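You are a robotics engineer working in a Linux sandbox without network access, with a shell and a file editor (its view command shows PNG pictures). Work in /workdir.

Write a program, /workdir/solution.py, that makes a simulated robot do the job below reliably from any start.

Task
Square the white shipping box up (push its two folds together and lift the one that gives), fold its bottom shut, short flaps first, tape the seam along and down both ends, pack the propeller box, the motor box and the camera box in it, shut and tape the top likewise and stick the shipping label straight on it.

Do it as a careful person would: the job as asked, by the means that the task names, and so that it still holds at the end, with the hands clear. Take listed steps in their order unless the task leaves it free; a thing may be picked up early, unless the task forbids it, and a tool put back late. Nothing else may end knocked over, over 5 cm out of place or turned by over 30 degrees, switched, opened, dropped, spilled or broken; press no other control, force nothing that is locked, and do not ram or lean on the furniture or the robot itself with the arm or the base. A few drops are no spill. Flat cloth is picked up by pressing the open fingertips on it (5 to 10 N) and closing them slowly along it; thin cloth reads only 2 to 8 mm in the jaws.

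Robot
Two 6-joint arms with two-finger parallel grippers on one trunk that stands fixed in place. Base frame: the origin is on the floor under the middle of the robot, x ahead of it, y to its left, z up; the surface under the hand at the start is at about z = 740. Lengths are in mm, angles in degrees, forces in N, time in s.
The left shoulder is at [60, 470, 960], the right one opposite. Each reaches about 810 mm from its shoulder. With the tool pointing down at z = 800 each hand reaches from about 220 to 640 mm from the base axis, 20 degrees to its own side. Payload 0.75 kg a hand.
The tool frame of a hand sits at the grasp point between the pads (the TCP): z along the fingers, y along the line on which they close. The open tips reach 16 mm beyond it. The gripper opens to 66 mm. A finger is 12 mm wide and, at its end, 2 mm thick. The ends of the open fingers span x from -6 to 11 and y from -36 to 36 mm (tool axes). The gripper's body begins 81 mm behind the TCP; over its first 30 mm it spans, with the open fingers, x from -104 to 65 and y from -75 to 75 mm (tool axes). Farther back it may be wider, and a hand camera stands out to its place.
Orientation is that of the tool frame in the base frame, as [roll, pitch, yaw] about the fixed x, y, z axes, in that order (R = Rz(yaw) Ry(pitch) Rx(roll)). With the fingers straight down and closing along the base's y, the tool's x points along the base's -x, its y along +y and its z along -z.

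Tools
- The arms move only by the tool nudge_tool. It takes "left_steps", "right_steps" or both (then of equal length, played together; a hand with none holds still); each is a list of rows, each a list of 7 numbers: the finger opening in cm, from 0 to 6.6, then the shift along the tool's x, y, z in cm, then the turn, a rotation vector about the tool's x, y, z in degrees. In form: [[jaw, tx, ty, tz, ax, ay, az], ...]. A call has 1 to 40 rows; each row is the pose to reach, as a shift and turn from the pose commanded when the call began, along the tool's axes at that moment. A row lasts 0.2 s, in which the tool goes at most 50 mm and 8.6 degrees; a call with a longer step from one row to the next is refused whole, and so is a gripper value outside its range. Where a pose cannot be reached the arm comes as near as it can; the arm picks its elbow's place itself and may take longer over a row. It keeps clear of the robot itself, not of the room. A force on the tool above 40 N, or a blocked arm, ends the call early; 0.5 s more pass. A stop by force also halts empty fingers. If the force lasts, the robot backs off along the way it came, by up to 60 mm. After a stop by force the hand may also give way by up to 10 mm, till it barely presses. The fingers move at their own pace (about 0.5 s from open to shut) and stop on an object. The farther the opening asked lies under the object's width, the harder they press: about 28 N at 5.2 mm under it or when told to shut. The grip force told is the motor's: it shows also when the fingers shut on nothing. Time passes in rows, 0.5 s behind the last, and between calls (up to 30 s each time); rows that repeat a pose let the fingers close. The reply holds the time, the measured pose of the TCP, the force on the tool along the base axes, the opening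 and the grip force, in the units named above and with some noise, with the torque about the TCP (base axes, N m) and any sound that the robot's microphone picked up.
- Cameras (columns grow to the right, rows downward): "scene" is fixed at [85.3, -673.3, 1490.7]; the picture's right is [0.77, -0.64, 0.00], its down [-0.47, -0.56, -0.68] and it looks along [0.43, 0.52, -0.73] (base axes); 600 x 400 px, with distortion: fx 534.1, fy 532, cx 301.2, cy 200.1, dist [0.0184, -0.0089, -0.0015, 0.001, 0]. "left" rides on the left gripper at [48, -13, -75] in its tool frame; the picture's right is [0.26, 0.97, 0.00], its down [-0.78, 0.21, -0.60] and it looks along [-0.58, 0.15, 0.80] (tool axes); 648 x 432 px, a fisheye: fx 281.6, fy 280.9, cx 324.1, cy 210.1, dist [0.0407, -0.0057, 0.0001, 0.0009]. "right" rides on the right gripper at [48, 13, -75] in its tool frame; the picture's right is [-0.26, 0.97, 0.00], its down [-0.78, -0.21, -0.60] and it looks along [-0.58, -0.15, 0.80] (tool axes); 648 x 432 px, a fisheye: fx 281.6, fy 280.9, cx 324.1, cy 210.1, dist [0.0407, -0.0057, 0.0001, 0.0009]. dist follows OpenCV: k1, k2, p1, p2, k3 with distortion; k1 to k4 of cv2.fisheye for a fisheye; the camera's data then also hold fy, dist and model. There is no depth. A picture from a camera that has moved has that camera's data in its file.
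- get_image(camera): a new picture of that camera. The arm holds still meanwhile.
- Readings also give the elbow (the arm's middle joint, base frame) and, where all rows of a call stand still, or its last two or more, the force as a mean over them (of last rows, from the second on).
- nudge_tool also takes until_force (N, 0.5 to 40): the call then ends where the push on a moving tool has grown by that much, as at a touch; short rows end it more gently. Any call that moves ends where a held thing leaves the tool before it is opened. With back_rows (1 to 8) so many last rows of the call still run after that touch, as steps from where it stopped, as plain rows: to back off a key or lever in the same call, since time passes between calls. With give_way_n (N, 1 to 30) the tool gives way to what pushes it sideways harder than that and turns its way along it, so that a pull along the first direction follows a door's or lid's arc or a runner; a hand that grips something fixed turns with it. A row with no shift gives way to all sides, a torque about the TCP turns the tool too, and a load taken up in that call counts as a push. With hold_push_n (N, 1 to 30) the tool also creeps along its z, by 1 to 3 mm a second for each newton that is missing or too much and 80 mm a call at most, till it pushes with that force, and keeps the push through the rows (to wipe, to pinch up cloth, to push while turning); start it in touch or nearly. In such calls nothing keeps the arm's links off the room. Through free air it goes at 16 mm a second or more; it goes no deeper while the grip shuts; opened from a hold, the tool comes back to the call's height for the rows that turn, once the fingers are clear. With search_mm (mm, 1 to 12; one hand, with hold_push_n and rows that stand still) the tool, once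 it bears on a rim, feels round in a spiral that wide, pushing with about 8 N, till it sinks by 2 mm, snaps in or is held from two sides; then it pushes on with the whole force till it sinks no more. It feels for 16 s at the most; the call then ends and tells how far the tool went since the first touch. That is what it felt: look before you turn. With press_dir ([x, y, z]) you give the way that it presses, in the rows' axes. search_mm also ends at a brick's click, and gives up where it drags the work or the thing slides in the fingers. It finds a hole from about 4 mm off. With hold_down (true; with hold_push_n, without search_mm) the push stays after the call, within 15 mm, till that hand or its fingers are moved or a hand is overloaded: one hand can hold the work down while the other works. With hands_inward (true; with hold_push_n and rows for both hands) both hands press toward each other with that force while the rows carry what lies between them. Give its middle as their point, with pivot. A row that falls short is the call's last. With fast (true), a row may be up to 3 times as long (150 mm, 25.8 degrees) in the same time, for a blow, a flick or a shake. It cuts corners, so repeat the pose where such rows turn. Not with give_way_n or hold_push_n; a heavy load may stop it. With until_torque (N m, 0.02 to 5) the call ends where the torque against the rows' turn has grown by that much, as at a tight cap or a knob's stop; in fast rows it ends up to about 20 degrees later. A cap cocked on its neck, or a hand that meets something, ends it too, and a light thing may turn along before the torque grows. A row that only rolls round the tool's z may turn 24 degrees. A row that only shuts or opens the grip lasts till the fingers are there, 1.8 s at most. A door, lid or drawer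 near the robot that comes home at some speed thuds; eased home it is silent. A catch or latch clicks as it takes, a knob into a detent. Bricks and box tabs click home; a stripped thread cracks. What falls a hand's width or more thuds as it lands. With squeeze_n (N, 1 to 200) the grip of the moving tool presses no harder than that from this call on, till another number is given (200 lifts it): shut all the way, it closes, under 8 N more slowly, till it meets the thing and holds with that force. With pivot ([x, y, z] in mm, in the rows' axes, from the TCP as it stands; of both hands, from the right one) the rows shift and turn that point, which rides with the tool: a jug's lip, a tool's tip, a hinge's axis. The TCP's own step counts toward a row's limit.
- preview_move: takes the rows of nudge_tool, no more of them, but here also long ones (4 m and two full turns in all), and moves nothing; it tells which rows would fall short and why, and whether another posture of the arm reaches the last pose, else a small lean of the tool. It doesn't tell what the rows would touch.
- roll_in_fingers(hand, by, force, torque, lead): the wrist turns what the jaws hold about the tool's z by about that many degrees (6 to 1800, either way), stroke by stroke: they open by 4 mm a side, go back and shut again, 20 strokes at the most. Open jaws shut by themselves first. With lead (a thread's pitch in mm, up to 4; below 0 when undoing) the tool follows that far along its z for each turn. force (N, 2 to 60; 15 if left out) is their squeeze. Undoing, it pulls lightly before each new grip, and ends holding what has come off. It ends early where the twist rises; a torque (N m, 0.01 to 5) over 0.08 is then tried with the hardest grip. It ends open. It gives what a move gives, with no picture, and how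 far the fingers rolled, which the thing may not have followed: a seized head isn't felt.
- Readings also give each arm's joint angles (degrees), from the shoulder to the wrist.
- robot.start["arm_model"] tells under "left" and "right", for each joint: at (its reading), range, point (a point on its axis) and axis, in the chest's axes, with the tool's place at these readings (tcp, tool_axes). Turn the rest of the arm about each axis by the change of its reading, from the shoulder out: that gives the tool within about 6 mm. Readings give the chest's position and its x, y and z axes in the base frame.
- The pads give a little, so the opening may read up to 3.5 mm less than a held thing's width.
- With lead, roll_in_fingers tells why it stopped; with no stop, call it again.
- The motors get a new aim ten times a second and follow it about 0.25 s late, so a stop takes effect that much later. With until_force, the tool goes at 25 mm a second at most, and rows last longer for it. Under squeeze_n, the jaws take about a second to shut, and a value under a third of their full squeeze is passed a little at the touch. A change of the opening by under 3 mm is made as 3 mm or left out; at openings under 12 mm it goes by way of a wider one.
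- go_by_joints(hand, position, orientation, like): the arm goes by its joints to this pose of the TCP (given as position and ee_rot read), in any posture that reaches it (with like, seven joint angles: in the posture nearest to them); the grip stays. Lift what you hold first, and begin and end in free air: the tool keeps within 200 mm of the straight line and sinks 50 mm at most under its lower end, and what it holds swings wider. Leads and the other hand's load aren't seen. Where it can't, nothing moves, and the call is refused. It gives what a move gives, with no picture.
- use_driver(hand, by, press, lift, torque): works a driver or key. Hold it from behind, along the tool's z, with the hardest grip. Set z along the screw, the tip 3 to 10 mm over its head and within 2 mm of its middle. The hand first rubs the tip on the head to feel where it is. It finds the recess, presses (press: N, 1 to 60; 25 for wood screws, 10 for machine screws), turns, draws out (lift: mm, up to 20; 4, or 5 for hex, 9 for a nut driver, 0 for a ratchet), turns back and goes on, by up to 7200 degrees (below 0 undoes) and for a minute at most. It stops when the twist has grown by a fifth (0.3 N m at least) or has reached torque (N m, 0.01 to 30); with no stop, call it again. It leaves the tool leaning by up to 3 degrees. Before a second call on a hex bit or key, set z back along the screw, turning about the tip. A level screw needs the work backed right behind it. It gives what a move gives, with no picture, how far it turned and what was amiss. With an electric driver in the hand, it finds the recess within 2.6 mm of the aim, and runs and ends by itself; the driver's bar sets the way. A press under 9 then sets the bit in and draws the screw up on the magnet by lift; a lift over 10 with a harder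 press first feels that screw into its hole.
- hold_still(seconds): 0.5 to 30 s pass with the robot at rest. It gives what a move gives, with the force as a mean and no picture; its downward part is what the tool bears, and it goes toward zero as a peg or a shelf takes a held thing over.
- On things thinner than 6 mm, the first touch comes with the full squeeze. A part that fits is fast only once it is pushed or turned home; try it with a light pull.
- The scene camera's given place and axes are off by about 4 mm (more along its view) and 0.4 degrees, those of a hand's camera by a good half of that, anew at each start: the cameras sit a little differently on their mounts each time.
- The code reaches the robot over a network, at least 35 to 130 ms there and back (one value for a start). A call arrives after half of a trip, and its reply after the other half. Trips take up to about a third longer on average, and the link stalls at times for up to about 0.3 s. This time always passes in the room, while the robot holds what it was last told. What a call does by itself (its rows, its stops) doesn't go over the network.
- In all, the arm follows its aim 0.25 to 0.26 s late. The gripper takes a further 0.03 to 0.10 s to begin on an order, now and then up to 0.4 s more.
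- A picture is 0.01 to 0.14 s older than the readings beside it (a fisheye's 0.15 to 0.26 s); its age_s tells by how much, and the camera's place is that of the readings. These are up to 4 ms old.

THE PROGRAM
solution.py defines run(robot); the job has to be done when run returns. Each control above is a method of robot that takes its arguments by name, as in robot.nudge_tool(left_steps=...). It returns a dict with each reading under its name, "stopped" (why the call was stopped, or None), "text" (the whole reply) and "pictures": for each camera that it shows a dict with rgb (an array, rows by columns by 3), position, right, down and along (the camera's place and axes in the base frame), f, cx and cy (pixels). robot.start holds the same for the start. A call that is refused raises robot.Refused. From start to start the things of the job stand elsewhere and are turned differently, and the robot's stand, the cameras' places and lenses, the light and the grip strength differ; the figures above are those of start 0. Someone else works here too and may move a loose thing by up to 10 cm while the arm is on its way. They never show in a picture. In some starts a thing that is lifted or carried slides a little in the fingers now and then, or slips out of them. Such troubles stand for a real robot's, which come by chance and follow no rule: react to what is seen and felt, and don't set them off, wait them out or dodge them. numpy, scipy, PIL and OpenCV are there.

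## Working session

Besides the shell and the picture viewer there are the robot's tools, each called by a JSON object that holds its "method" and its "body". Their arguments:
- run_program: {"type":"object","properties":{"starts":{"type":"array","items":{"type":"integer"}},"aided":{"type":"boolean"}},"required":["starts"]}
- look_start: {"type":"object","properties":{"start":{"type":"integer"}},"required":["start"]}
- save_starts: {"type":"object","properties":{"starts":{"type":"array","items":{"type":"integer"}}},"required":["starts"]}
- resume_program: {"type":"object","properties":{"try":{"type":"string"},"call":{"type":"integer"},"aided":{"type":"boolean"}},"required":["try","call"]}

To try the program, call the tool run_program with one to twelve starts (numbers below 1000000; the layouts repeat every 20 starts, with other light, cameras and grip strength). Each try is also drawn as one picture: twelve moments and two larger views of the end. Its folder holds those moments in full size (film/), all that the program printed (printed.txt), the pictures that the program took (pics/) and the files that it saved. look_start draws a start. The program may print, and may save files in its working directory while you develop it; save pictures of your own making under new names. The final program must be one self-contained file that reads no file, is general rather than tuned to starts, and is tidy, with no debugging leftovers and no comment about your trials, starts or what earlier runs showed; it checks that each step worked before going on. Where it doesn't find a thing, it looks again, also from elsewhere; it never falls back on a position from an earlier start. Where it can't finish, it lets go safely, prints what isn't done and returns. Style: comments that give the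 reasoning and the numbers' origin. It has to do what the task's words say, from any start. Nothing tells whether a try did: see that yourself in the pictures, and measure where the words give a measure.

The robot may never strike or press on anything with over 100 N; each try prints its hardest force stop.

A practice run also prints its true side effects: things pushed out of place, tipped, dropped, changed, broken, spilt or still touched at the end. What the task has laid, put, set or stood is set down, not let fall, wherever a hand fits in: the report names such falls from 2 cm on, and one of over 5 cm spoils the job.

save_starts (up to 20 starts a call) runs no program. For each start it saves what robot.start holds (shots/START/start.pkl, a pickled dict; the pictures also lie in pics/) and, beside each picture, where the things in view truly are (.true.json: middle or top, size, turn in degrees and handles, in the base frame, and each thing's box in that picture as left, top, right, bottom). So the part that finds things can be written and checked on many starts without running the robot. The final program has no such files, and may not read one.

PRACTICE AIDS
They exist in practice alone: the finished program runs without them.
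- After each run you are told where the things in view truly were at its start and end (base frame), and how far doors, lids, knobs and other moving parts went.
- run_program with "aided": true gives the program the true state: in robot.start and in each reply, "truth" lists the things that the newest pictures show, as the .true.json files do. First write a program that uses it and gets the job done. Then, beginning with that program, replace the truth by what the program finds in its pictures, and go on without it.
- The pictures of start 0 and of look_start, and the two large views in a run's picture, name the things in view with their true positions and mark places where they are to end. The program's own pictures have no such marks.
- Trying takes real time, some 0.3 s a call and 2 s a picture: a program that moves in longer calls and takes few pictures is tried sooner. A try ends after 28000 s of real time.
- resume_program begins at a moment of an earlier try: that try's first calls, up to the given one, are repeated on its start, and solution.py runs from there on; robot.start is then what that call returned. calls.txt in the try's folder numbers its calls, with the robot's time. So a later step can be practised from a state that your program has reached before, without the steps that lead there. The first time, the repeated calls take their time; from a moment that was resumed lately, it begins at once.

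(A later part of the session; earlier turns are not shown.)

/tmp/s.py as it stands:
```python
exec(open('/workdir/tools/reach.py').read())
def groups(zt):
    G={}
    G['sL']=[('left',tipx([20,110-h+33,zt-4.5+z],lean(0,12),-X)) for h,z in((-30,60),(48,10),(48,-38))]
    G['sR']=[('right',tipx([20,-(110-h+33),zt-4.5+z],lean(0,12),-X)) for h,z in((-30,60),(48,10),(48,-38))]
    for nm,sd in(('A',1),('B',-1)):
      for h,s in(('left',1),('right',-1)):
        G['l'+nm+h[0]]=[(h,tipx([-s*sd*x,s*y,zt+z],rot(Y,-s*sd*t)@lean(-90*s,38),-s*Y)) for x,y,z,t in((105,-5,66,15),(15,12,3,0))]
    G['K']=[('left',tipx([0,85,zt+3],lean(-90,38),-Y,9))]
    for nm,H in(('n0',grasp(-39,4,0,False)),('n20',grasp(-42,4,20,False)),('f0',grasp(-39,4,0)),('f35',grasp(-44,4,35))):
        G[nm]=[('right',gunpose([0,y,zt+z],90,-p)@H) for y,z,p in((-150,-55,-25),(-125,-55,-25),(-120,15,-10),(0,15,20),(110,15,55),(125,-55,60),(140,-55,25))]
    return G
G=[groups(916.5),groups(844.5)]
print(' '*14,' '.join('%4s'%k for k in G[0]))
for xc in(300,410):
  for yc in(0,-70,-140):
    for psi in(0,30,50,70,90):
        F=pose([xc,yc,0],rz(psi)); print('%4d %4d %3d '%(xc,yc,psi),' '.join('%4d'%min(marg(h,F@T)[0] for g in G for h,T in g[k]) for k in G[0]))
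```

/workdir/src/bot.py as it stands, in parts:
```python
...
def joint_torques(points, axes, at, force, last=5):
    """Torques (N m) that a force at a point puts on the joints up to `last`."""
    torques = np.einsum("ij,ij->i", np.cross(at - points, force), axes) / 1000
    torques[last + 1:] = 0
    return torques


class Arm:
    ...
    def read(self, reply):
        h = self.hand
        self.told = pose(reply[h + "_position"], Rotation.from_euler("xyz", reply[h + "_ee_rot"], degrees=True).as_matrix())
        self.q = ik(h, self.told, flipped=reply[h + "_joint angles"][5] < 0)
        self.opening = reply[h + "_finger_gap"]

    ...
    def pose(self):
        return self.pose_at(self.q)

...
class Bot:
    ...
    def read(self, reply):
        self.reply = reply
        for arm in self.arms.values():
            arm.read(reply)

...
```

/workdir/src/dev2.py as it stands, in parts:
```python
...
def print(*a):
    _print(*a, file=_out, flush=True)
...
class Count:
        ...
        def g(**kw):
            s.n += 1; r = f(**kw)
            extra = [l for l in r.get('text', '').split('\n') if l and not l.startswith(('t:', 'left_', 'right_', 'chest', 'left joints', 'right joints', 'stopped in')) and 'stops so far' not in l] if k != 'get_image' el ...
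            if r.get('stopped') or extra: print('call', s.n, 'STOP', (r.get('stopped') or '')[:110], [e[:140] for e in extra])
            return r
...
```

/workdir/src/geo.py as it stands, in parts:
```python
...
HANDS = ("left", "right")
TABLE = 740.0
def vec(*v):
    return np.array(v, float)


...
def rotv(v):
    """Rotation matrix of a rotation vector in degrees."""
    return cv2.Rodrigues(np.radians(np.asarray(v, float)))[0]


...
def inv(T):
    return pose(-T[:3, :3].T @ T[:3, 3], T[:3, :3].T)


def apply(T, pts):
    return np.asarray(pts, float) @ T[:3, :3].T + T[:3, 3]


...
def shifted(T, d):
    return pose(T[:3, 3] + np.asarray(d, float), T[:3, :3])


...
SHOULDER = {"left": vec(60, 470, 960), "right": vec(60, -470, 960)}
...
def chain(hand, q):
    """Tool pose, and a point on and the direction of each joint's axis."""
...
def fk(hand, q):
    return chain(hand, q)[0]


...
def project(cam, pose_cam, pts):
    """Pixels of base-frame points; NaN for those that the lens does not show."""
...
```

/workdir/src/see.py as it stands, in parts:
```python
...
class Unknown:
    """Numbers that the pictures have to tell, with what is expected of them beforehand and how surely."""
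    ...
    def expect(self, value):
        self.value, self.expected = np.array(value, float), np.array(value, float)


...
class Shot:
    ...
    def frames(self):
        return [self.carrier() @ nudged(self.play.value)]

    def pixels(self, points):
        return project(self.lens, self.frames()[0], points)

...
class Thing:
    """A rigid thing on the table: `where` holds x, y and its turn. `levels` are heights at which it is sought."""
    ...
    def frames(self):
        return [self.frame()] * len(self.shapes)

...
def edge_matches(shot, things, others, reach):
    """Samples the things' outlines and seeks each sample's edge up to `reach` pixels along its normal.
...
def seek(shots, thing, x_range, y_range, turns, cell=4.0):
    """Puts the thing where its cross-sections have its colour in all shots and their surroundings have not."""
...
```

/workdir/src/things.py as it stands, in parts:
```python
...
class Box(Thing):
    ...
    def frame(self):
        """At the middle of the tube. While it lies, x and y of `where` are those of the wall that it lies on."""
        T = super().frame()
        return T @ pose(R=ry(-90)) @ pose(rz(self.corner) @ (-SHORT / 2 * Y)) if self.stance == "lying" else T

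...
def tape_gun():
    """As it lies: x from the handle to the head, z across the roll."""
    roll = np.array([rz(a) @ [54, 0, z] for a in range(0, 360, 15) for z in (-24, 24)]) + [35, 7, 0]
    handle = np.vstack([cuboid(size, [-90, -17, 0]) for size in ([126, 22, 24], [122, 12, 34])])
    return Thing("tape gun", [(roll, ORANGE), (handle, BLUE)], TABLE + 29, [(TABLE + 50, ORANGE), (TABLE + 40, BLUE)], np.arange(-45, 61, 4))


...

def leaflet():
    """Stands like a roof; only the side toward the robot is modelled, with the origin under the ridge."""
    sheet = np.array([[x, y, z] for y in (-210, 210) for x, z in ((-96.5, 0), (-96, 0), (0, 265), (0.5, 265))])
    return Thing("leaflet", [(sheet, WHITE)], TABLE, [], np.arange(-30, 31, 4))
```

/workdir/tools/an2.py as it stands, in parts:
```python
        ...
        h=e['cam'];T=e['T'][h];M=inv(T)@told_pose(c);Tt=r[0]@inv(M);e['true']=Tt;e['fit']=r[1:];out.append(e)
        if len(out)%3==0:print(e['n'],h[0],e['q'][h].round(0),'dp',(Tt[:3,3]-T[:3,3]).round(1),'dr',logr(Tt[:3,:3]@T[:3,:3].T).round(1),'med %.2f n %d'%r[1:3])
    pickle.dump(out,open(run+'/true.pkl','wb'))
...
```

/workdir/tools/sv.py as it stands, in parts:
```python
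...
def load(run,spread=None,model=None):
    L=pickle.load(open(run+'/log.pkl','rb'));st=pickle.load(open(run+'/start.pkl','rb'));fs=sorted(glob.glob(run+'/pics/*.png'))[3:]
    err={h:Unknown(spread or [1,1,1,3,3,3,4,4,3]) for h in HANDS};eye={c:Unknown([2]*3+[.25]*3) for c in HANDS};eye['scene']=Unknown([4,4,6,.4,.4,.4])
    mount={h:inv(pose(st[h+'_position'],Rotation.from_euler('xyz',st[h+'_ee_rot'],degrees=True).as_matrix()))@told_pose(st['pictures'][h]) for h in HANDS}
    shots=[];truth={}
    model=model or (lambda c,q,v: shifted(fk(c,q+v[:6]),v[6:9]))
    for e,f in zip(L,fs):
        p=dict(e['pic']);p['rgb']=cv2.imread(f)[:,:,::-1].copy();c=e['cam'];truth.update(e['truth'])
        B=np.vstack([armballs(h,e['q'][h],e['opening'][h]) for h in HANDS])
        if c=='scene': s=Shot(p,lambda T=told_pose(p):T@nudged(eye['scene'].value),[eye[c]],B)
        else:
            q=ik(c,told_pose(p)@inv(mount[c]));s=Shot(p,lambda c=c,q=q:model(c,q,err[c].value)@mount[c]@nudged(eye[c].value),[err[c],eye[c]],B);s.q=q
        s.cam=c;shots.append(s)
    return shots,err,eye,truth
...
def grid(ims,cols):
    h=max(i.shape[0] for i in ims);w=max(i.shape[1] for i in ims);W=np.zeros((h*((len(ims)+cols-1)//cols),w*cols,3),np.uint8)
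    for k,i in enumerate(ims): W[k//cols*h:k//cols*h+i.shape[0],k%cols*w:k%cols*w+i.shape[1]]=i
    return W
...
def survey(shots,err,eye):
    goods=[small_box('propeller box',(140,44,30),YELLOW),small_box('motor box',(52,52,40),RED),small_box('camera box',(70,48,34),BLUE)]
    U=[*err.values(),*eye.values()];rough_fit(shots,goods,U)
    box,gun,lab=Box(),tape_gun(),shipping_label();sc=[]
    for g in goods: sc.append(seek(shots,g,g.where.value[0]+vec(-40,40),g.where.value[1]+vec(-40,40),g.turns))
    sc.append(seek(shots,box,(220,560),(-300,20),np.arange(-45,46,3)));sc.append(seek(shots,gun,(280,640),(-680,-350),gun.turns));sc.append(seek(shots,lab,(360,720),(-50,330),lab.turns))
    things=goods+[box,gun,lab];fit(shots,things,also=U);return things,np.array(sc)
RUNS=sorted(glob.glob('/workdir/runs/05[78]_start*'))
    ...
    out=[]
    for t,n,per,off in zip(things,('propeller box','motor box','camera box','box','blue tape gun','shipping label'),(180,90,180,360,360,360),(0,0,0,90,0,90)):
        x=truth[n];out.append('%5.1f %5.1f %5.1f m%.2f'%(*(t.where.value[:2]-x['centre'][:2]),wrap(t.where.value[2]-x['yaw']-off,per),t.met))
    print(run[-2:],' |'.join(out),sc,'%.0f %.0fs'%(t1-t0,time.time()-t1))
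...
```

```bash
cd /workdir; sed -i 's/for g in goods: sc.append(seek(shots,g,g.where.value\[0\]+vec(-40,40),g.where.value\[1\]+vec(-40,40),g.turns))/for g in goods: sc.append(seek(shots,g,(160,640),(-150,420),g.turns))/' tools/sv.py
cat > tools/sv2.py <<'E'
__name__='x';exec(open('/workdir/tools/sv.py').read())
def torque(h,q):
    T,points,axes=chain(h,q)
    return sum(joint_torques(points,axes,at,-9.81*kg*Z,last) for at,kg,last in (((points[1]+points[2])/2,0.8,1),((points[2]+points[3])/2,0.7,2),(apply(T,[-12,0,-110]),0.9,5)))
def mk(tilt,sag,play,hand):
    sp=[1,1,1,3,3,3,4,4,3]+[tilt]*2+[sag*.3]*2+[sag]*2+[play]*4+[hand]*5
    def model(c,q,v):
        t=torque(c,q);dq=np.r_[0,v[11:15]*t[1:5]+v[15:19]*np.tanh(t[1:5]*10),0];T=shifted(fk(c,q+v[:6]+dq),-SHOULDER[c])
        return pose(SHOULDER[c]+v[6:9],rotv([v[9],v[10],0]))@T
    return sp,model
e=1e-3
for name,args in (('A',(e,e,e,e)),('tilt',(.5,e,e,e)),('sag',(e,.5,e,e)),('play',(e,e,.3,e)),('all',(.5,.5,.3,e))):
    P=[];V=[]
    for run in RUNS[:8]:
        sp,model=mk(*args);shots,err,eye,truth=load(run,sp[:19],model)
        for s in shots: s.play.spread=vec(1.5,1.5,1.5,.3,.3,.3)
        things,sc=survey(shots,err,eye);P+=[s.play.value for s in shots if s.cam!='scene'];V+=[u.value for u in err.values()]
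    print(name,'play rms',np.sqrt((np.array(P)**2).mean(0)));print('   mean',np.mean(V,0));print('   sd  ',np.std(V,0))
E
python3 tools/sv2.py
```

```text
A play rms [0.76 0.87 0.96 0.15 0.16 0.13]
   mean [-0.15  0.05  0.11  1.24  0.45 -0.38  0.29 -0.07 -0.82  0.    0.   -0.   -0.    0.    0.    0.    0.    0.    0.  ]
   sd   [0.57 0.31 0.29 1.94 1.34 2.25 2.54 1.96 1.1  0.   0.   0.   0.   0.   0.   0.   0.   0.   0.  ]
tilt play rms [0.7  0.73 0.72 0.12 0.13 0.13]
   mean [-0.15 -0.05  0.02  1.25  0.48 -0.38  0.22 -0.1  -0.33  0.15  0.38  0.    0.    0.    0.   -0.    0.    0.    0.  ]
   sd   [0.6  0.33 0.31 1.91 1.36 2.24 2.54 2.01 1.18 0.15 0.24 0.   0.   0.   0.   0.   0.   0.   0.  ]
sag play rms [0.73 0.87 0.96 0.14 0.15 0.13]
   mean [-0.14  0.09  0.08  1.25  0.45 -0.39  0.28 -0.1  -0.6   0.    0.   -0.01  0.    0.17  0.04  0.    0.    0.    0.  ]
   sd   [0.58 0.25 0.25 1.94 1.35 2.24 2.56 2.02 1.07 0.   0.   0.02 0.03 0.17 0.11 0.   0.   0.   0.  ]
play play rms [0.76 0.88 1.   0.14 0.14 0.13]
   mean [-0.15  0.05  0.1   1.24  0.45 -0.38  0.3  -0.05 -0.59  0.    0.   -0.    0.    0.    0.    0.    0.01  0.09  0.02]
   sd   [0.58 0.29 0.27 1.94 1.35 2.24 2.57 1.96 1.1  0.   0.   0.   0.   0.   0.   0.03 0.02 0.09 0.05]
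all play rms [0.69 0.73 0.68 0.11 0.12 0.13]
   mean [-0.14 -0.1   0.04  1.25  0.49 -0.38  0.21 -0.15 -0.36  0.11  0.35  0.01  0.    0.03 -0.01 -0.01  0.    0.02  0.05]
   sd   [0.6  0.31 0.26 1.91 1.36 2.24 2.55 1.98 1.22 0.21 0.21 0.02 0.03 0.08 0.1  0.03 0.02 0.06 0.06]
```

```bash
cd /workdir; cat > tools/sv3.py <<'E'
__name__='x';exec(open('/workdir/tools/sv.py').read())
def model(c,q,v): return pose(SHOULDER[c]+v[6:9],rotv([v[9],v[10],0]))@shifted(fk(c,q+v[:6]),-SHOULDER[c])
for run in RUNS:
    shots,err,eye,truth=load(run,[1,1,1,3,3,3,4,4,3,.6,.6],model)
    for u in eye.values(): u.spread=u.spread*[1,1,1.6,1,1,1]
    things,sc=survey(shots,err,eye)
    with np.printoptions(precision=1): print(run[-2:],err['left'].value,err['right'].value,eye['left'].value[:3],eye['right'].value[:3],'%.2f'%min(t.met for t in things))
print(err['left'].doubt,eye['left'].doubt)
E
python3 tools/sv3.py
```

```text
20 [ 0.1  0.5 -0.2  0.5 -0.   3.  -0.4 -0.7  1.  -0.1  0.2] [-0.1 -0.1 -0.5  0.5  0.3 -4.1 -0.8 -2.3 -1.2  0.2  0.6] [2.9 3.8 3.3] [1.2 1.5 4.4] 0.51
21 [-0.9 -0.1  0.4  3.1  0.1 -2.1 -2.6  0.2 -0.2  0.2  0.1] [-0.7 -0.2  0.1  2.3  2.7  0.6  6.7 -0.4 -1.3  0.1  0.4] [-0.5  0.6 -2.7] [-2.9  1.   1.1] 0.68
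22 [ 0.3  0.1 -0.4 -0.6  1.8 -0.2 -0.6  0.9 -0.7  0.1  0.5] [-1.1 -0.5  0.3  2.9  2.   2.4  1.7 -0.7 -0.3  0.2  0.6] [-0.2 -0.2  3.9] [ 0.6 -1.6  1.4] 0.61
23 [ 1.1 -0.3  0.2 -2.   2.4 -2.4  1.7  3.8  0.2  0.2  0.4] [-0.8 -0.5  0.3  4.1 -1.3  1.3 -3.6 -3.3 -0.3  0.2  0.3] [ 1.4 -2.1 -2.7] [-1.7  0.6  1.7] 0.71
24 [ 0.1 -0.2  0.1  0.6  0.7 -0.1  0.2 -0.5  3.1  0.2  0.7] [-0.3 -0.3  0.2  1.8 -0.5  1.7 -0.2  0.1 -1.2  0.2  0.5] [0.5 0.7 1.3] [-1.2  3.7 -6.2] 0.63
25 [-0.5  0.6 -0.1  3.9  1.4 -0.3  3.3 -1.9 -0.5 -0.   0.1] [ 0.2  0.2 -0.1  1.  -2.6  0.6 -3.1  2.3  0.1 -0.1 -0.1] [-1.4  2.   0.4] [ 1.3 -0.3  2.4] 0.67
26 [-0.9 -0.4 -0.4  3.8  0.3  1.4 -2.2 -2.9 -1.8  0.3  0.7] [ 0.5 -0.3  0.4 -1.6  0.4 -5.2  4.4  2.8 -0.2 -0.1  0.3] [ 1.3 -0.1  7.4] [-1.7  0.1  2.7] 0.59
27 [ 0.1  0.3 -0.6  0.7  1.1 -2.2 -0.4  0.7  0.3  0.   0.5] [ 0.5  0.5  0.4 -1.  -1.  -0.9  1.  -0.2  1.   0.1 -0.2] [-1.   1.6 -1.5] [0.3 1.6 3.3] 0.73
28 [-1.3 -0.3  0.4  4.2  0.2 -0.2  0.3 -1.9 -0.5  0.2  0.3] [ 0.8  0.1  0.4 -1.9 -0.1  3.3  0.5  1.6 -0.6  0.  -0. ] [ 1.   0.1 -0.9] [-1.  -0.2  0.4] 0.71
29 [-0.8 -0.3 -0.5  3.9  1.1  3.2  1.2 -2.2 -1.4  0.2  0.8] [ 1.3 -0.1  0.5 -3.1 -2.7 -1.5 -1.3  2.8 -0.6 -0.1  0. ] [ 0.5 -0.5  4.1] [2.5 0.1 0.5] 0.68
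30 [ 1.6 -0.4  0.3 -5.3 -1.3 -1.6 -2.   1.9  0.5 -0.1  0.6] [-0.2 -0.2  0.5 -0.6  0.9  2.5  4.6  0.2  1.1  0.1  0.5] [ 1.7  1.3 -4.2] [ 1.1 -1.4  2.2] 0.72
31 [ 0.5  0.1  0.1 -2.  -2.2 -2.1 -3.3  3.3 -1.9 -0.3  0.2] [-0.7  0.  -0.2  2.2  1.7  1.1  5.9 -1.  -0.5  0.3  0.3] [-0.8  1.6 -3.4] [ 0.8 -0.6 -3.6] 0.68
32 [-0.5  0.2 -0.3  1.7 -0.1 -2.6 -1.8  0.9  0.2 -0.1  0.5] [-0.7  0.1 -0.4  2.4  1.7  1.2  3.2 -0.6 -0.5  0.3  0.4] [-0.5  1.8  0.9] [-0.7 -0.5  1.1] 0.72
33 [-1.3  0.5 -0.4  4.3 -1.6 -0.9  0.5 -1.5  2.   0.3  0.1] [ 0.4  0.6 -0.3 -1.  -1.9 -0.5 -3.   0.9 -0.4  0.1  0. ] [ 0.9  0.4 -2.2] [-1.9  0.4 -4.6] 0.72
34 [ 0.3  0.4  0.4  0.2  0.2  2.4  3.2  0.7  0.4 -0.3  0.1] [-0.1  0.5 -0.1  1.3 -2.3 -2.2 -2.9 -1.9 -1.4  0.4 -0.1] [3.1 0.5 2.6] [-0.1 -3.3  5.6] 0.68
35 [ 1.1 -0.6  0.4 -1.9  1.2  2.2  0.   0.3  0.3 -0.2  0.8] [ 0.6 -0.3 -0.1 -0.8  0.   0.9 -1.6 -0.  -0.7  0.   0.6] [ 1.4  0.8 -5.3] [-1.7  2.4 -2.6] 0.58
36 [-1.2  0.1 -0.4  4.7  1.5  4.2 -0.4  0.1 -0.6  0.4  0.3] [-0.8 -0.5 -0.7  3.   1.8 -2.1  1.  -0.3 -1.2  0.2  1. ] [ 0.2 -0.3 -2.5] [-0.5 -2.6  0.3] 0.63
37 [ 0.4 -0.1 -0.2 -1.3 -0.4  1.5 -1.3  1.2  0.4 -0.2  0.7] [-0.8 -0.3 -0.2  1.9  1.1 -1.   1.8 -1.8 -0.4  0.3  0.8] [1.8 0.2 1.8] [0.4 2.8 2.1] 0.69
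38 [ 0.7 -0.3 -0.6 -0.5  2.6 -1.5  2.  -0.9  0.1 -0.   1. ] [ 0.3 -0.2  0.  -0.1 -0.7 -2.  -0.9  0.3 -2.2  0.2  0.3] [-0.8  0.   2.5] [-0.8 -0.8 -4.2] 0.67
39 [ 0.9 -0.  -0.1 -3.1 -0.   1.4 -0.6  2.1  2.4 -0.   0.4] [-0.5 -0.5  0.1  2.1  0.3  0.7  0.2 -1.2 -1.   0.2  0.6] [-0.9  1.3 -1.2] [ 1.   3.4 -2.6] 0.69
[0.23 0.2  0.13 0.06 0.06 0.26 3.48 2.62 0.9  0.11 0.11] [0.38 0.35 0.52 0.05 0.15 0.2 ]
```

```bash
cd /workdir; cat > tools/sv4.py <<'E'
__name__='x';exec(open('/workdir/tools/sv.py').read())
def model(c,q,v): return pose(SHOULDER[c]+v[6:9],rotv([v[9],v[10],0]))@shifted(fk(c,q+v[:6]),-SHOULDER[c])
ims=[];G=[]
for run in RUNS[:12]:
    shots,err,eye,truth=load(run,[1,1,1,3,3,3,4,4,3,.3,.3],model)
    for u in eye.values(): u.spread=u.spread*[1,1,1.6,1,1,1]
    for u in err.values(): u.expect([0]*9+[.1,.4])
    things,sc=survey(shots,err,eye)
    for c in HANDS:
        S=[s for s in shots if s.cam==c];s=S[0];M=inv(model(c,s.q,err[c].value))@s.carrier();im=np.percentile([x.rgb for x in S],75,axis=0).astype(np.uint8)
        for sg in (1,-1):
            gx,gz=np.meshgrid(np.arange(-15,20,.25),np.arange(25,-10,-.25));p=project(s.lens,M,np.column_stack([gx.ravel(),np.full(gx.size,33.*sg),gz.ravel()])).astype(np.float32)
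            v=cv2.remap(im,p[:,0].reshape(gx.shape),p[:,1].reshape(gx.shape),cv2.INTER_CUBIC);v[36,:]=v[:,52]=v[:,96]=(255,0,0);ims.append(v)
cv2.imwrite('v/a.png',grid(ims,12)[:,:,::-1])
E
python3 tools/sv4.py
```

```text
(no output)
```

View /workdir/v/a.png

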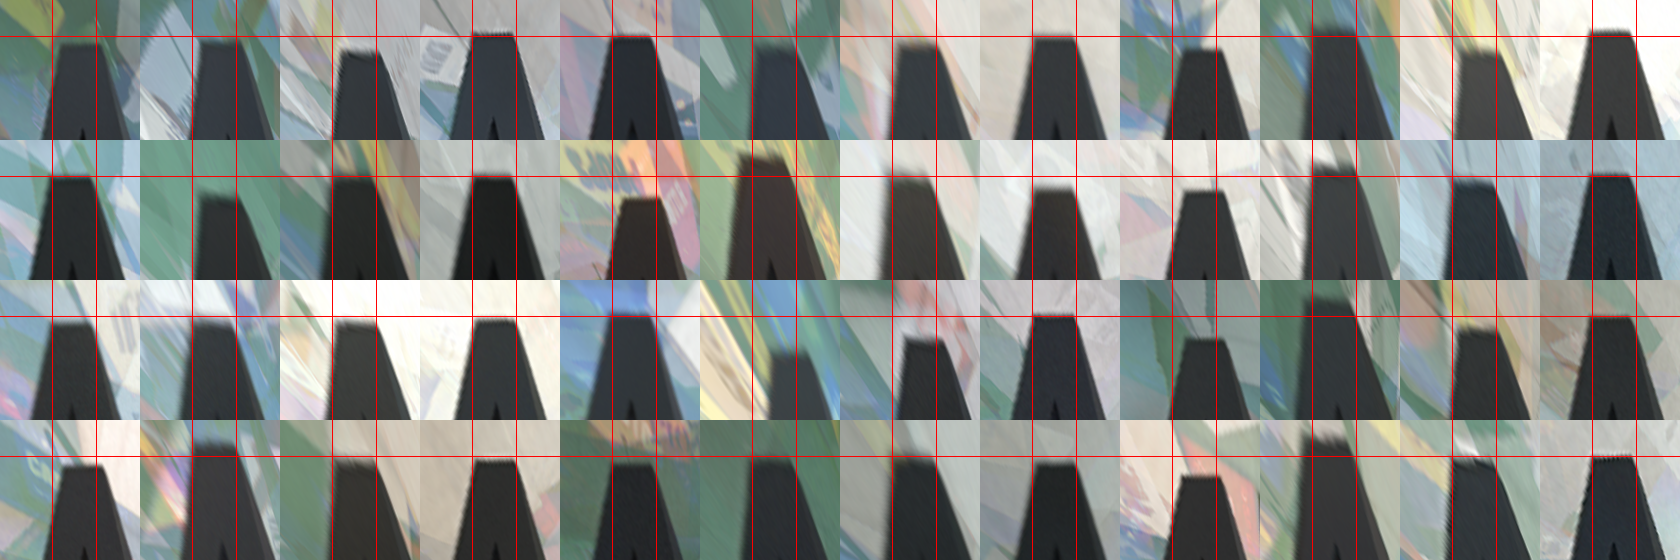

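```bash
cd /workdir; python3 - <<'E'
import re
s=open('tools/sv.py').read()
s=s.replace("spread or [1,1,1,3,3,3,4,4,3]) for h in HANDS}","spread or [1,1,1,3,3,3,4,4,3,.3,.3],0 if spread else [0]*9+[.1,.4]) for h in HANDS}").replace("Unknown([2]*3+[.25]*3)","Unknown([2,2,3.5]+[.25]*3)").replace("(lambda c,q,v: shifted(fk(c,q+v[:6]),v[6:9]))","(lambda c,q,v: pose(SHOULDER[c]+v[6:9],rotv([v[9],v[10],0]))@shifted(fk(c,q+v[:6]),-SHOULDER[c]))")
open('tools/sv.py','w').write(s)
E
cat > tools/sv5.py <<'E'
__name__='x';exec(open('/workdir/tools/sv.py').read())
import collections
D=collections.defaultdict(list);G=[]
for run in RUNS[:10]:
    shots,err,eye,truth=load(run);things,sc=survey(shots,err,eye)
    b=things[3];tb=truth['box'];tg=truth['blue tape gun'];g=things[4]
    for s in shots:
        e=s.frames()[0][:3,3]
        for t,(k,P,n,o) in edge_matches(s,things,(),5).items():
            F=t.frames();d=np.linalg.norm(P-e,axis=1)
            for i in np.where(np.isfinite(o)&(d<450))[0]:
                T=inv(F[k[i]]);p=apply(T,P[i]);nn=T[:3,:3]@n[i];D[t.name,k[i]].append([*p,*nn,o[i]*d[i]/s.lens['f']])
for (name,k),v in D.items():
    v=np.array(v);N=v[:,3:6];A=np.column_stack([np.maximum(N,0),np.maximum(-N,0)])
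    if name=='tape gun' and k==0: A=np.column_stack([N[:,:2],np.linalg.norm(N[:,:2],axis=1),np.maximum(N[:,2],0),np.maximum(-N[:,2],0)])
    r=least_squares(lambda x:np.r_[A@x-v[:,6],.3*x],np.zeros(A.shape[1]),loss='cauchy',f_scale=.5)
    print(name,k,len(v),r.x.round(1),'med %.2f'%np.median(abs(r.fun)))
E
python3 tools/sv5.py
```

```text
motor box 0 4109 [-0.1 -0.1 -0.2 -0.1 -0.1 -0. ] med 0.23
camera box 0 3092 [-0.2 -0.2 -0.2 -0.1 -0.2  0. ] med 0.21
shipping box 3 458 [-0.7  0.5  2.3 -1.3 -0.   2. ] med 0.24
shipping box 4 522 [-2.8  0.1  1.1  0.1  0.   0. ] med 0.33
shipping box 5 180 [-1.5  0.   0.1  0.  -0.3  0. ] med 0.24
shipping box 6 641 [-1.   0.   0.3  2.5  0.5  0.6] med 0.21
shipping box 7 2725 [-0.1 -0.7  0.2 -0.3 -0.   0. ] med 0.17
shipping box 8 2075 [-0.7 -0.   0.6 -1.2 -0.4  0. ] med 0.17
tape gun 0 1054 [-0.   0.1 -0.   0.2  0.2] med 0.21
tape gun 1 899 [ 1.8 -0.7  0.9  0.2 -0.6  1.5] med 0.52
propeller box 0 7533 [-0.  -0.1 -0.2 -0.  -0.1 -0. ] med 0.17
shipping box 9 1298 [-2.8 -0.   0.7 -0.4  0.8 -0. ] med 0.45
shipping box 10 2486 [-1.9 -0.7  0.4  0.  -1.1  0. ] med 0.34
label 0 3716 [ 0.3  0.   0.2 -0.3  0.2  0.8] med 0.21
shipping box 11 2119 [-5.3  0.4 -0.1  0.4  0.   0. ] med 0.33
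shipping box 2 1823 [ 0.  -0.9  0.3 -0.1 -0.1  0. ] med 0.18
shipping box 0 1018 [-0.8  0.7  0.7  1.9  0.   0.9] med 0.15
shipping box 1 948 [ 0.3 -0.2  0.6 -0.2 -1.9  0. ] med 0.18
```

```bash
cd /workdir; sed -i 's/handle = np.vstack(\[cuboid(size, \[-90, -17, 0\]) for size in (\[126, 22, 24\], \[122, 12, 34\])\])/handle = np.vstack([cuboid(size, [-89, -17, 0]) for size in ([127, 21, 26], [123, 11, 36])])/' src/things.py
cat > tools/sv6.py <<'E'
__name__='x';exec(open('/workdir/tools/sv.py').read())
ims=[]
for run in RUNS[:4]:
    shots,err,eye,truth=load(run);things,sc=survey(shots,err,eye);g=things[4];F=g.frame()
    for z in (25,):
      for s in (shots[1],shots[14]):
        gx,gy=np.meshgrid(np.arange(-165,165,.5),np.arange(75,-75,-.5));p=s.pixels(apply(F,np.column_stack([gx.ravel(),gy.ravel(),np.full(gx.size,z)]))).astype(np.float32)
        v=cv2.remap(s.rgb,p[:,0].reshape(gx.shape),p[:,1].reshape(gx.shape),cv2.INTER_CUBIC)
        c=lambda x,y:(int((x+165)*2),int((75-y)*2));cv2.circle(v,c(137,-51),23,(255,0,0));cv2.circle(v,c(35,7),108,(255,0,0));cv2.line(v,c(-150,-17),c(-25,-17),(255,0,0));ims.append(v)
cv2.imwrite('v/a.png',grid(ims,2)[:,:,::-1])
E
python3 tools/sv6.py
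```

```text
(no output)
```

View /workdir/v/a.png

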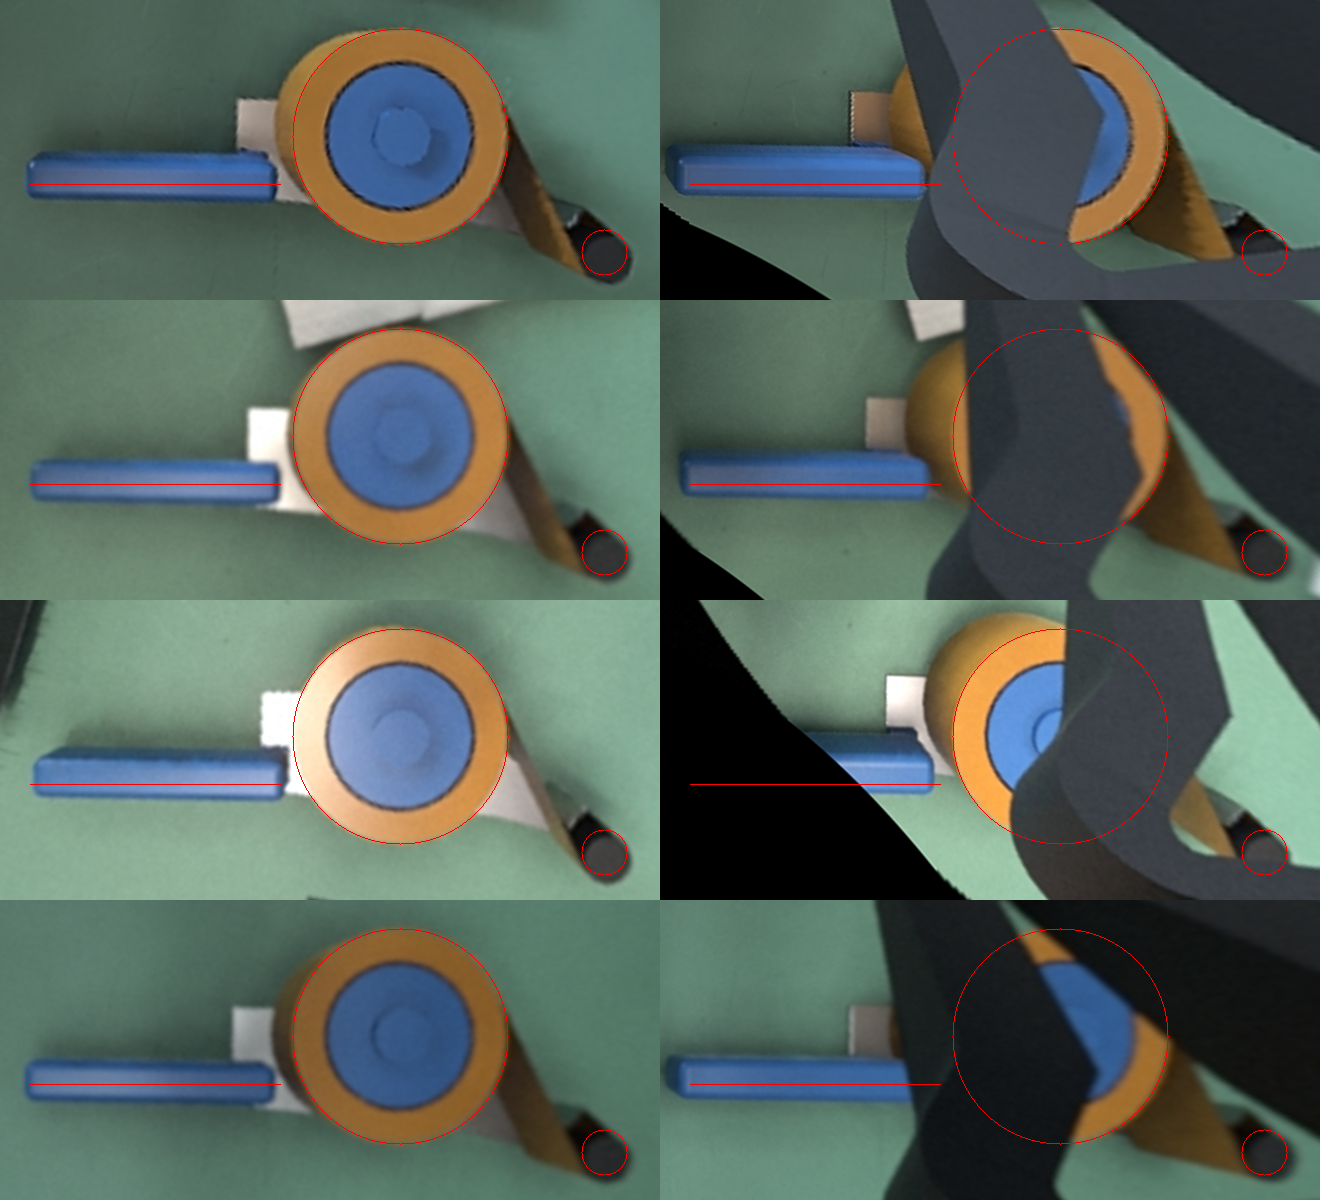

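```bash
cd /workdir; python3 - <<'E'
s=open('src/things.py').read()
i=s.index('def leaflet')
s=s[:i]+'''def leaflet():
    """Stands like a roof, its ridge along y."""
    roof = np.array([[x, y, z] for y in (-210, 210) for x, z in ((-96.5, 0), (96.5, 0), (0, 265))])
    return Thing("leaflet", [(roof, WHITE)], TABLE, [(TABLE + 5, WHITE), (TABLE + 60, WHITE)], np.arange(-30, 31, 3))
'''
open('src/things.py','w').write(s)
s=open('tools/sv.py').read()
s=s.replace("things=goods+[box,gun,lab];","lf=leaflet();sc.append(seek(shots,lf,(560,900),(-400,50),lf.turns,6));things=goods+[box,gun,lab];").replace("fit(shots,things,also=U);","fit(shots,things,[lf],also=U);fit(shots,[lf],things,reaches=(25,18,12,8,5,3));things.append(lf);")
s=s.replace("'shipping label'),(180,90,180,360,360,360),(0,0,0,90,0,90))","'shipping label','leaflet'),(180,90,180,360,360,360,360),(0,0,0,90,0,90,90))").replace("x=truth[n];","x=truth.get(n,dict(centre=[0,0],yaw=0));")
open('tools/sv.py','w').write(s)
E
python3 tools/sv.py | cut -c1-3,50-200
```

```text
20 86 | -1.2  -0.3   0.2 m0.74 | -0.8   0.9  -0.4 m0.77 |  0.9   1.6   0.9 m0.73 | -0.7   1.0   0.1 m0.50 |  1.1  -0.4   0.1 m0.36 [0.79 0.61 0.44 0.62 0.
21 83 | -4.3   3.0   0.5 m0.83 | -3.6   1.9  -0.7 m0.78 | -2.9   4.4   0.8 m0.68 | -4.4   2.2  -0.2 m0.76 |729.6 -313.1 -90.2 m0.48 [0.8  0.66 0.49 0.83 0
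22 88 | -6.4   2.9  -0.1 m0.76 | -5.6   1.6  -0.1 m0.81 | -6.8   4.7   0.6 m0.60 | -6.6   1.6  -0.1 m0.82 | -4.9   1.5  -0.2 m0.53 [0.8  0.71 0.5  0.77 0.
23 79 | -5.6   3.4   0.3 m0.79 | -2.3   1.5   0.6 m0.81 |  0.0   4.3   0.9 m0.68 | -4.1   3.1   0.7 m0.82 |724.6 -138.3 -87.3 m0.52 [0.81 0.67 0.45 0.77 0
24 82 | -2.7   4.6   0.4 m0.63 | -1.8   2.9  -0.3 m0.79 | -0.0   6.0   1.0 m0.62 | -1.9   4.9  -0.3 m0.79 |843.4 -244.9 -87.6 m0.42 [0.64 0.67 0.37 0.8  0
25 77 | -0.2   5.1   0.1 m0.74 |  1.0   6.1   0.3 m0.81 |  6.6   8.2   1.9 m0.69 | -2.9   6.6   0.1 m0.79 |  3.3   9.8   0.7 m0.53 [0.49 0.54 0.51 0.74 0.
26 76 | -0.3   1.6  -0.2 m0.73 | -0.1   1.3  -0.2 m0.79 | -0.2   3.3   0.9 m0.58 | -0.2   1.1  -0.2 m0.77 |725.0 -244.7 -90.2 m0.47 [0.85 0.64 0.39 0.79 0
27 90 | -1.1   1.7   0.6 m0.85 | -0.2   1.2   0.6 m0.81 |  2.0   3.0   0.9 m0.75 | -0.9   2.3  -0.1 m0.78 |824.9 -178.2 -101.4 m0.42 [0.81 0.65 0.49 0.82 
28 87 | -4.0   3.4  -0.2 m0.83 | -2.7   2.6  -0.2 m0.85 | -0.8   3.8   1.6 m0.71 | -3.4   2.7  -0.3 m0.77 |770.8 -197.0 -93.8 m0.47 [0.82 0.65 0.56 0.83 0
29 82 | -0.4   3.1   0.3 m0.77 |  2.3   2.9   0.4 m0.81 |  6.2   5.7   1.3 m0.69 | -0.8   3.9   0.0 m0.81 |777.5 -191.5 -100.1 m0.44 [0.79 0.65 0.47 0.82 
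30 79 |  0.6  -0.9  -0.3 m0.72 | -1.1  -1.7  -0.4 m0.81 | -2.1   0.2   0.7 m0.75 |  0.2  -2.5  -0.3 m0.77 |772.5 -248.6 -90.4 m0.39 [0.82 0.71 0.48 0.84 0
31 83 |  1.7   0.7  -0.2 m0.72 |  1.4   1.8  -0.6 m0.83 |  0.6   2.1   1.3 m0.72 |  1.9   0.2  -0.2 m0.81 |839.0 -89.6 -92.7 m0.46 [0.69 0.63 0.45 0.77 0.
32 81 | -2.3   3.5  -0.4 m0.86 | -2.6   3.1   0.0 m0.84 | -0.6   3.9   1.4 m0.74 | -0.7   2.9  -0.2 m0.77 |714.3 -311.4 -86.6 m0.48 [0.83 0.67 0.57 0.86 0
33 84 |  4.5   1.3  -0.1 m0.82 |  3.1   0.5  -0.2 m0.79 |  3.5   2.4   0.8 m0.72 |  4.0   0.3  -0.1 m0.79 |827.2 -244.9 -90.3 m0.42 [0.76 0.68 0.53 0.8  0
34 89 | -0.2   2.3   0.5 m0.68 |  1.3   2.5  -0.0 m0.82 |  5.2   4.4   0.8 m0.73 | -0.4   3.3   0.2 m0.79 |  3.6   4.3  -0.2 m0.45 [0.71 0.67 0.43 0.79 0.
35 83 | -6.1   2.5   0.7 m0.74 | -3.9   2.2  -0.2 m0.80 | -1.3   4.4   1.6 m0.59 | -6.3   3.2  -0.3 m0.83 | -0.6   4.1   0.2 m0.51 [0.79 0.63 0.44 0.77 0.
36 91 | -5.5   5.1   0.7 m0.84 | -3.3   4.6  -0.3 m0.65 | -0.8   6.9   1.0 m0.64 | -4.6   6.5   0.0 m0.64 | -2.1   6.7   0.1 m0.49 [0.72 0.71 0.5  0.56 0.
37 91 |  0.7  -0.8   0.1 m0.79 | -1.3  -1.0   0.2 m0.81 | -1.6   0.3   1.0 m0.70 | -0.6  -1.6  -0.6 m0.78 |  1.7  -3.1  -0.6 m0.39 [0.65 0.64 0.4  0.82 0.
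38 84 | -3.7   2.0   0.1 m0.81 |  0.3   1.8   0.7 m0.70 |  2.6   6.3   1.8 m0.67 | -2.9   3.8   0.3 m0.71 |  0.5   4.5   0.6 m0.50 [0.79 0.6  0.53 0.72 0.
39 87 | -2.0   1.1  -0.2 m0.80 | -2.1   1.7   0.1 m0.75 | -2.2   4.5   0.9 m0.66 | -2.3   0.9  -0.3 m0.72 |810.7 -200.8 -71.9 m0.41 [0.72 0.71 0.49 0.8  0
```

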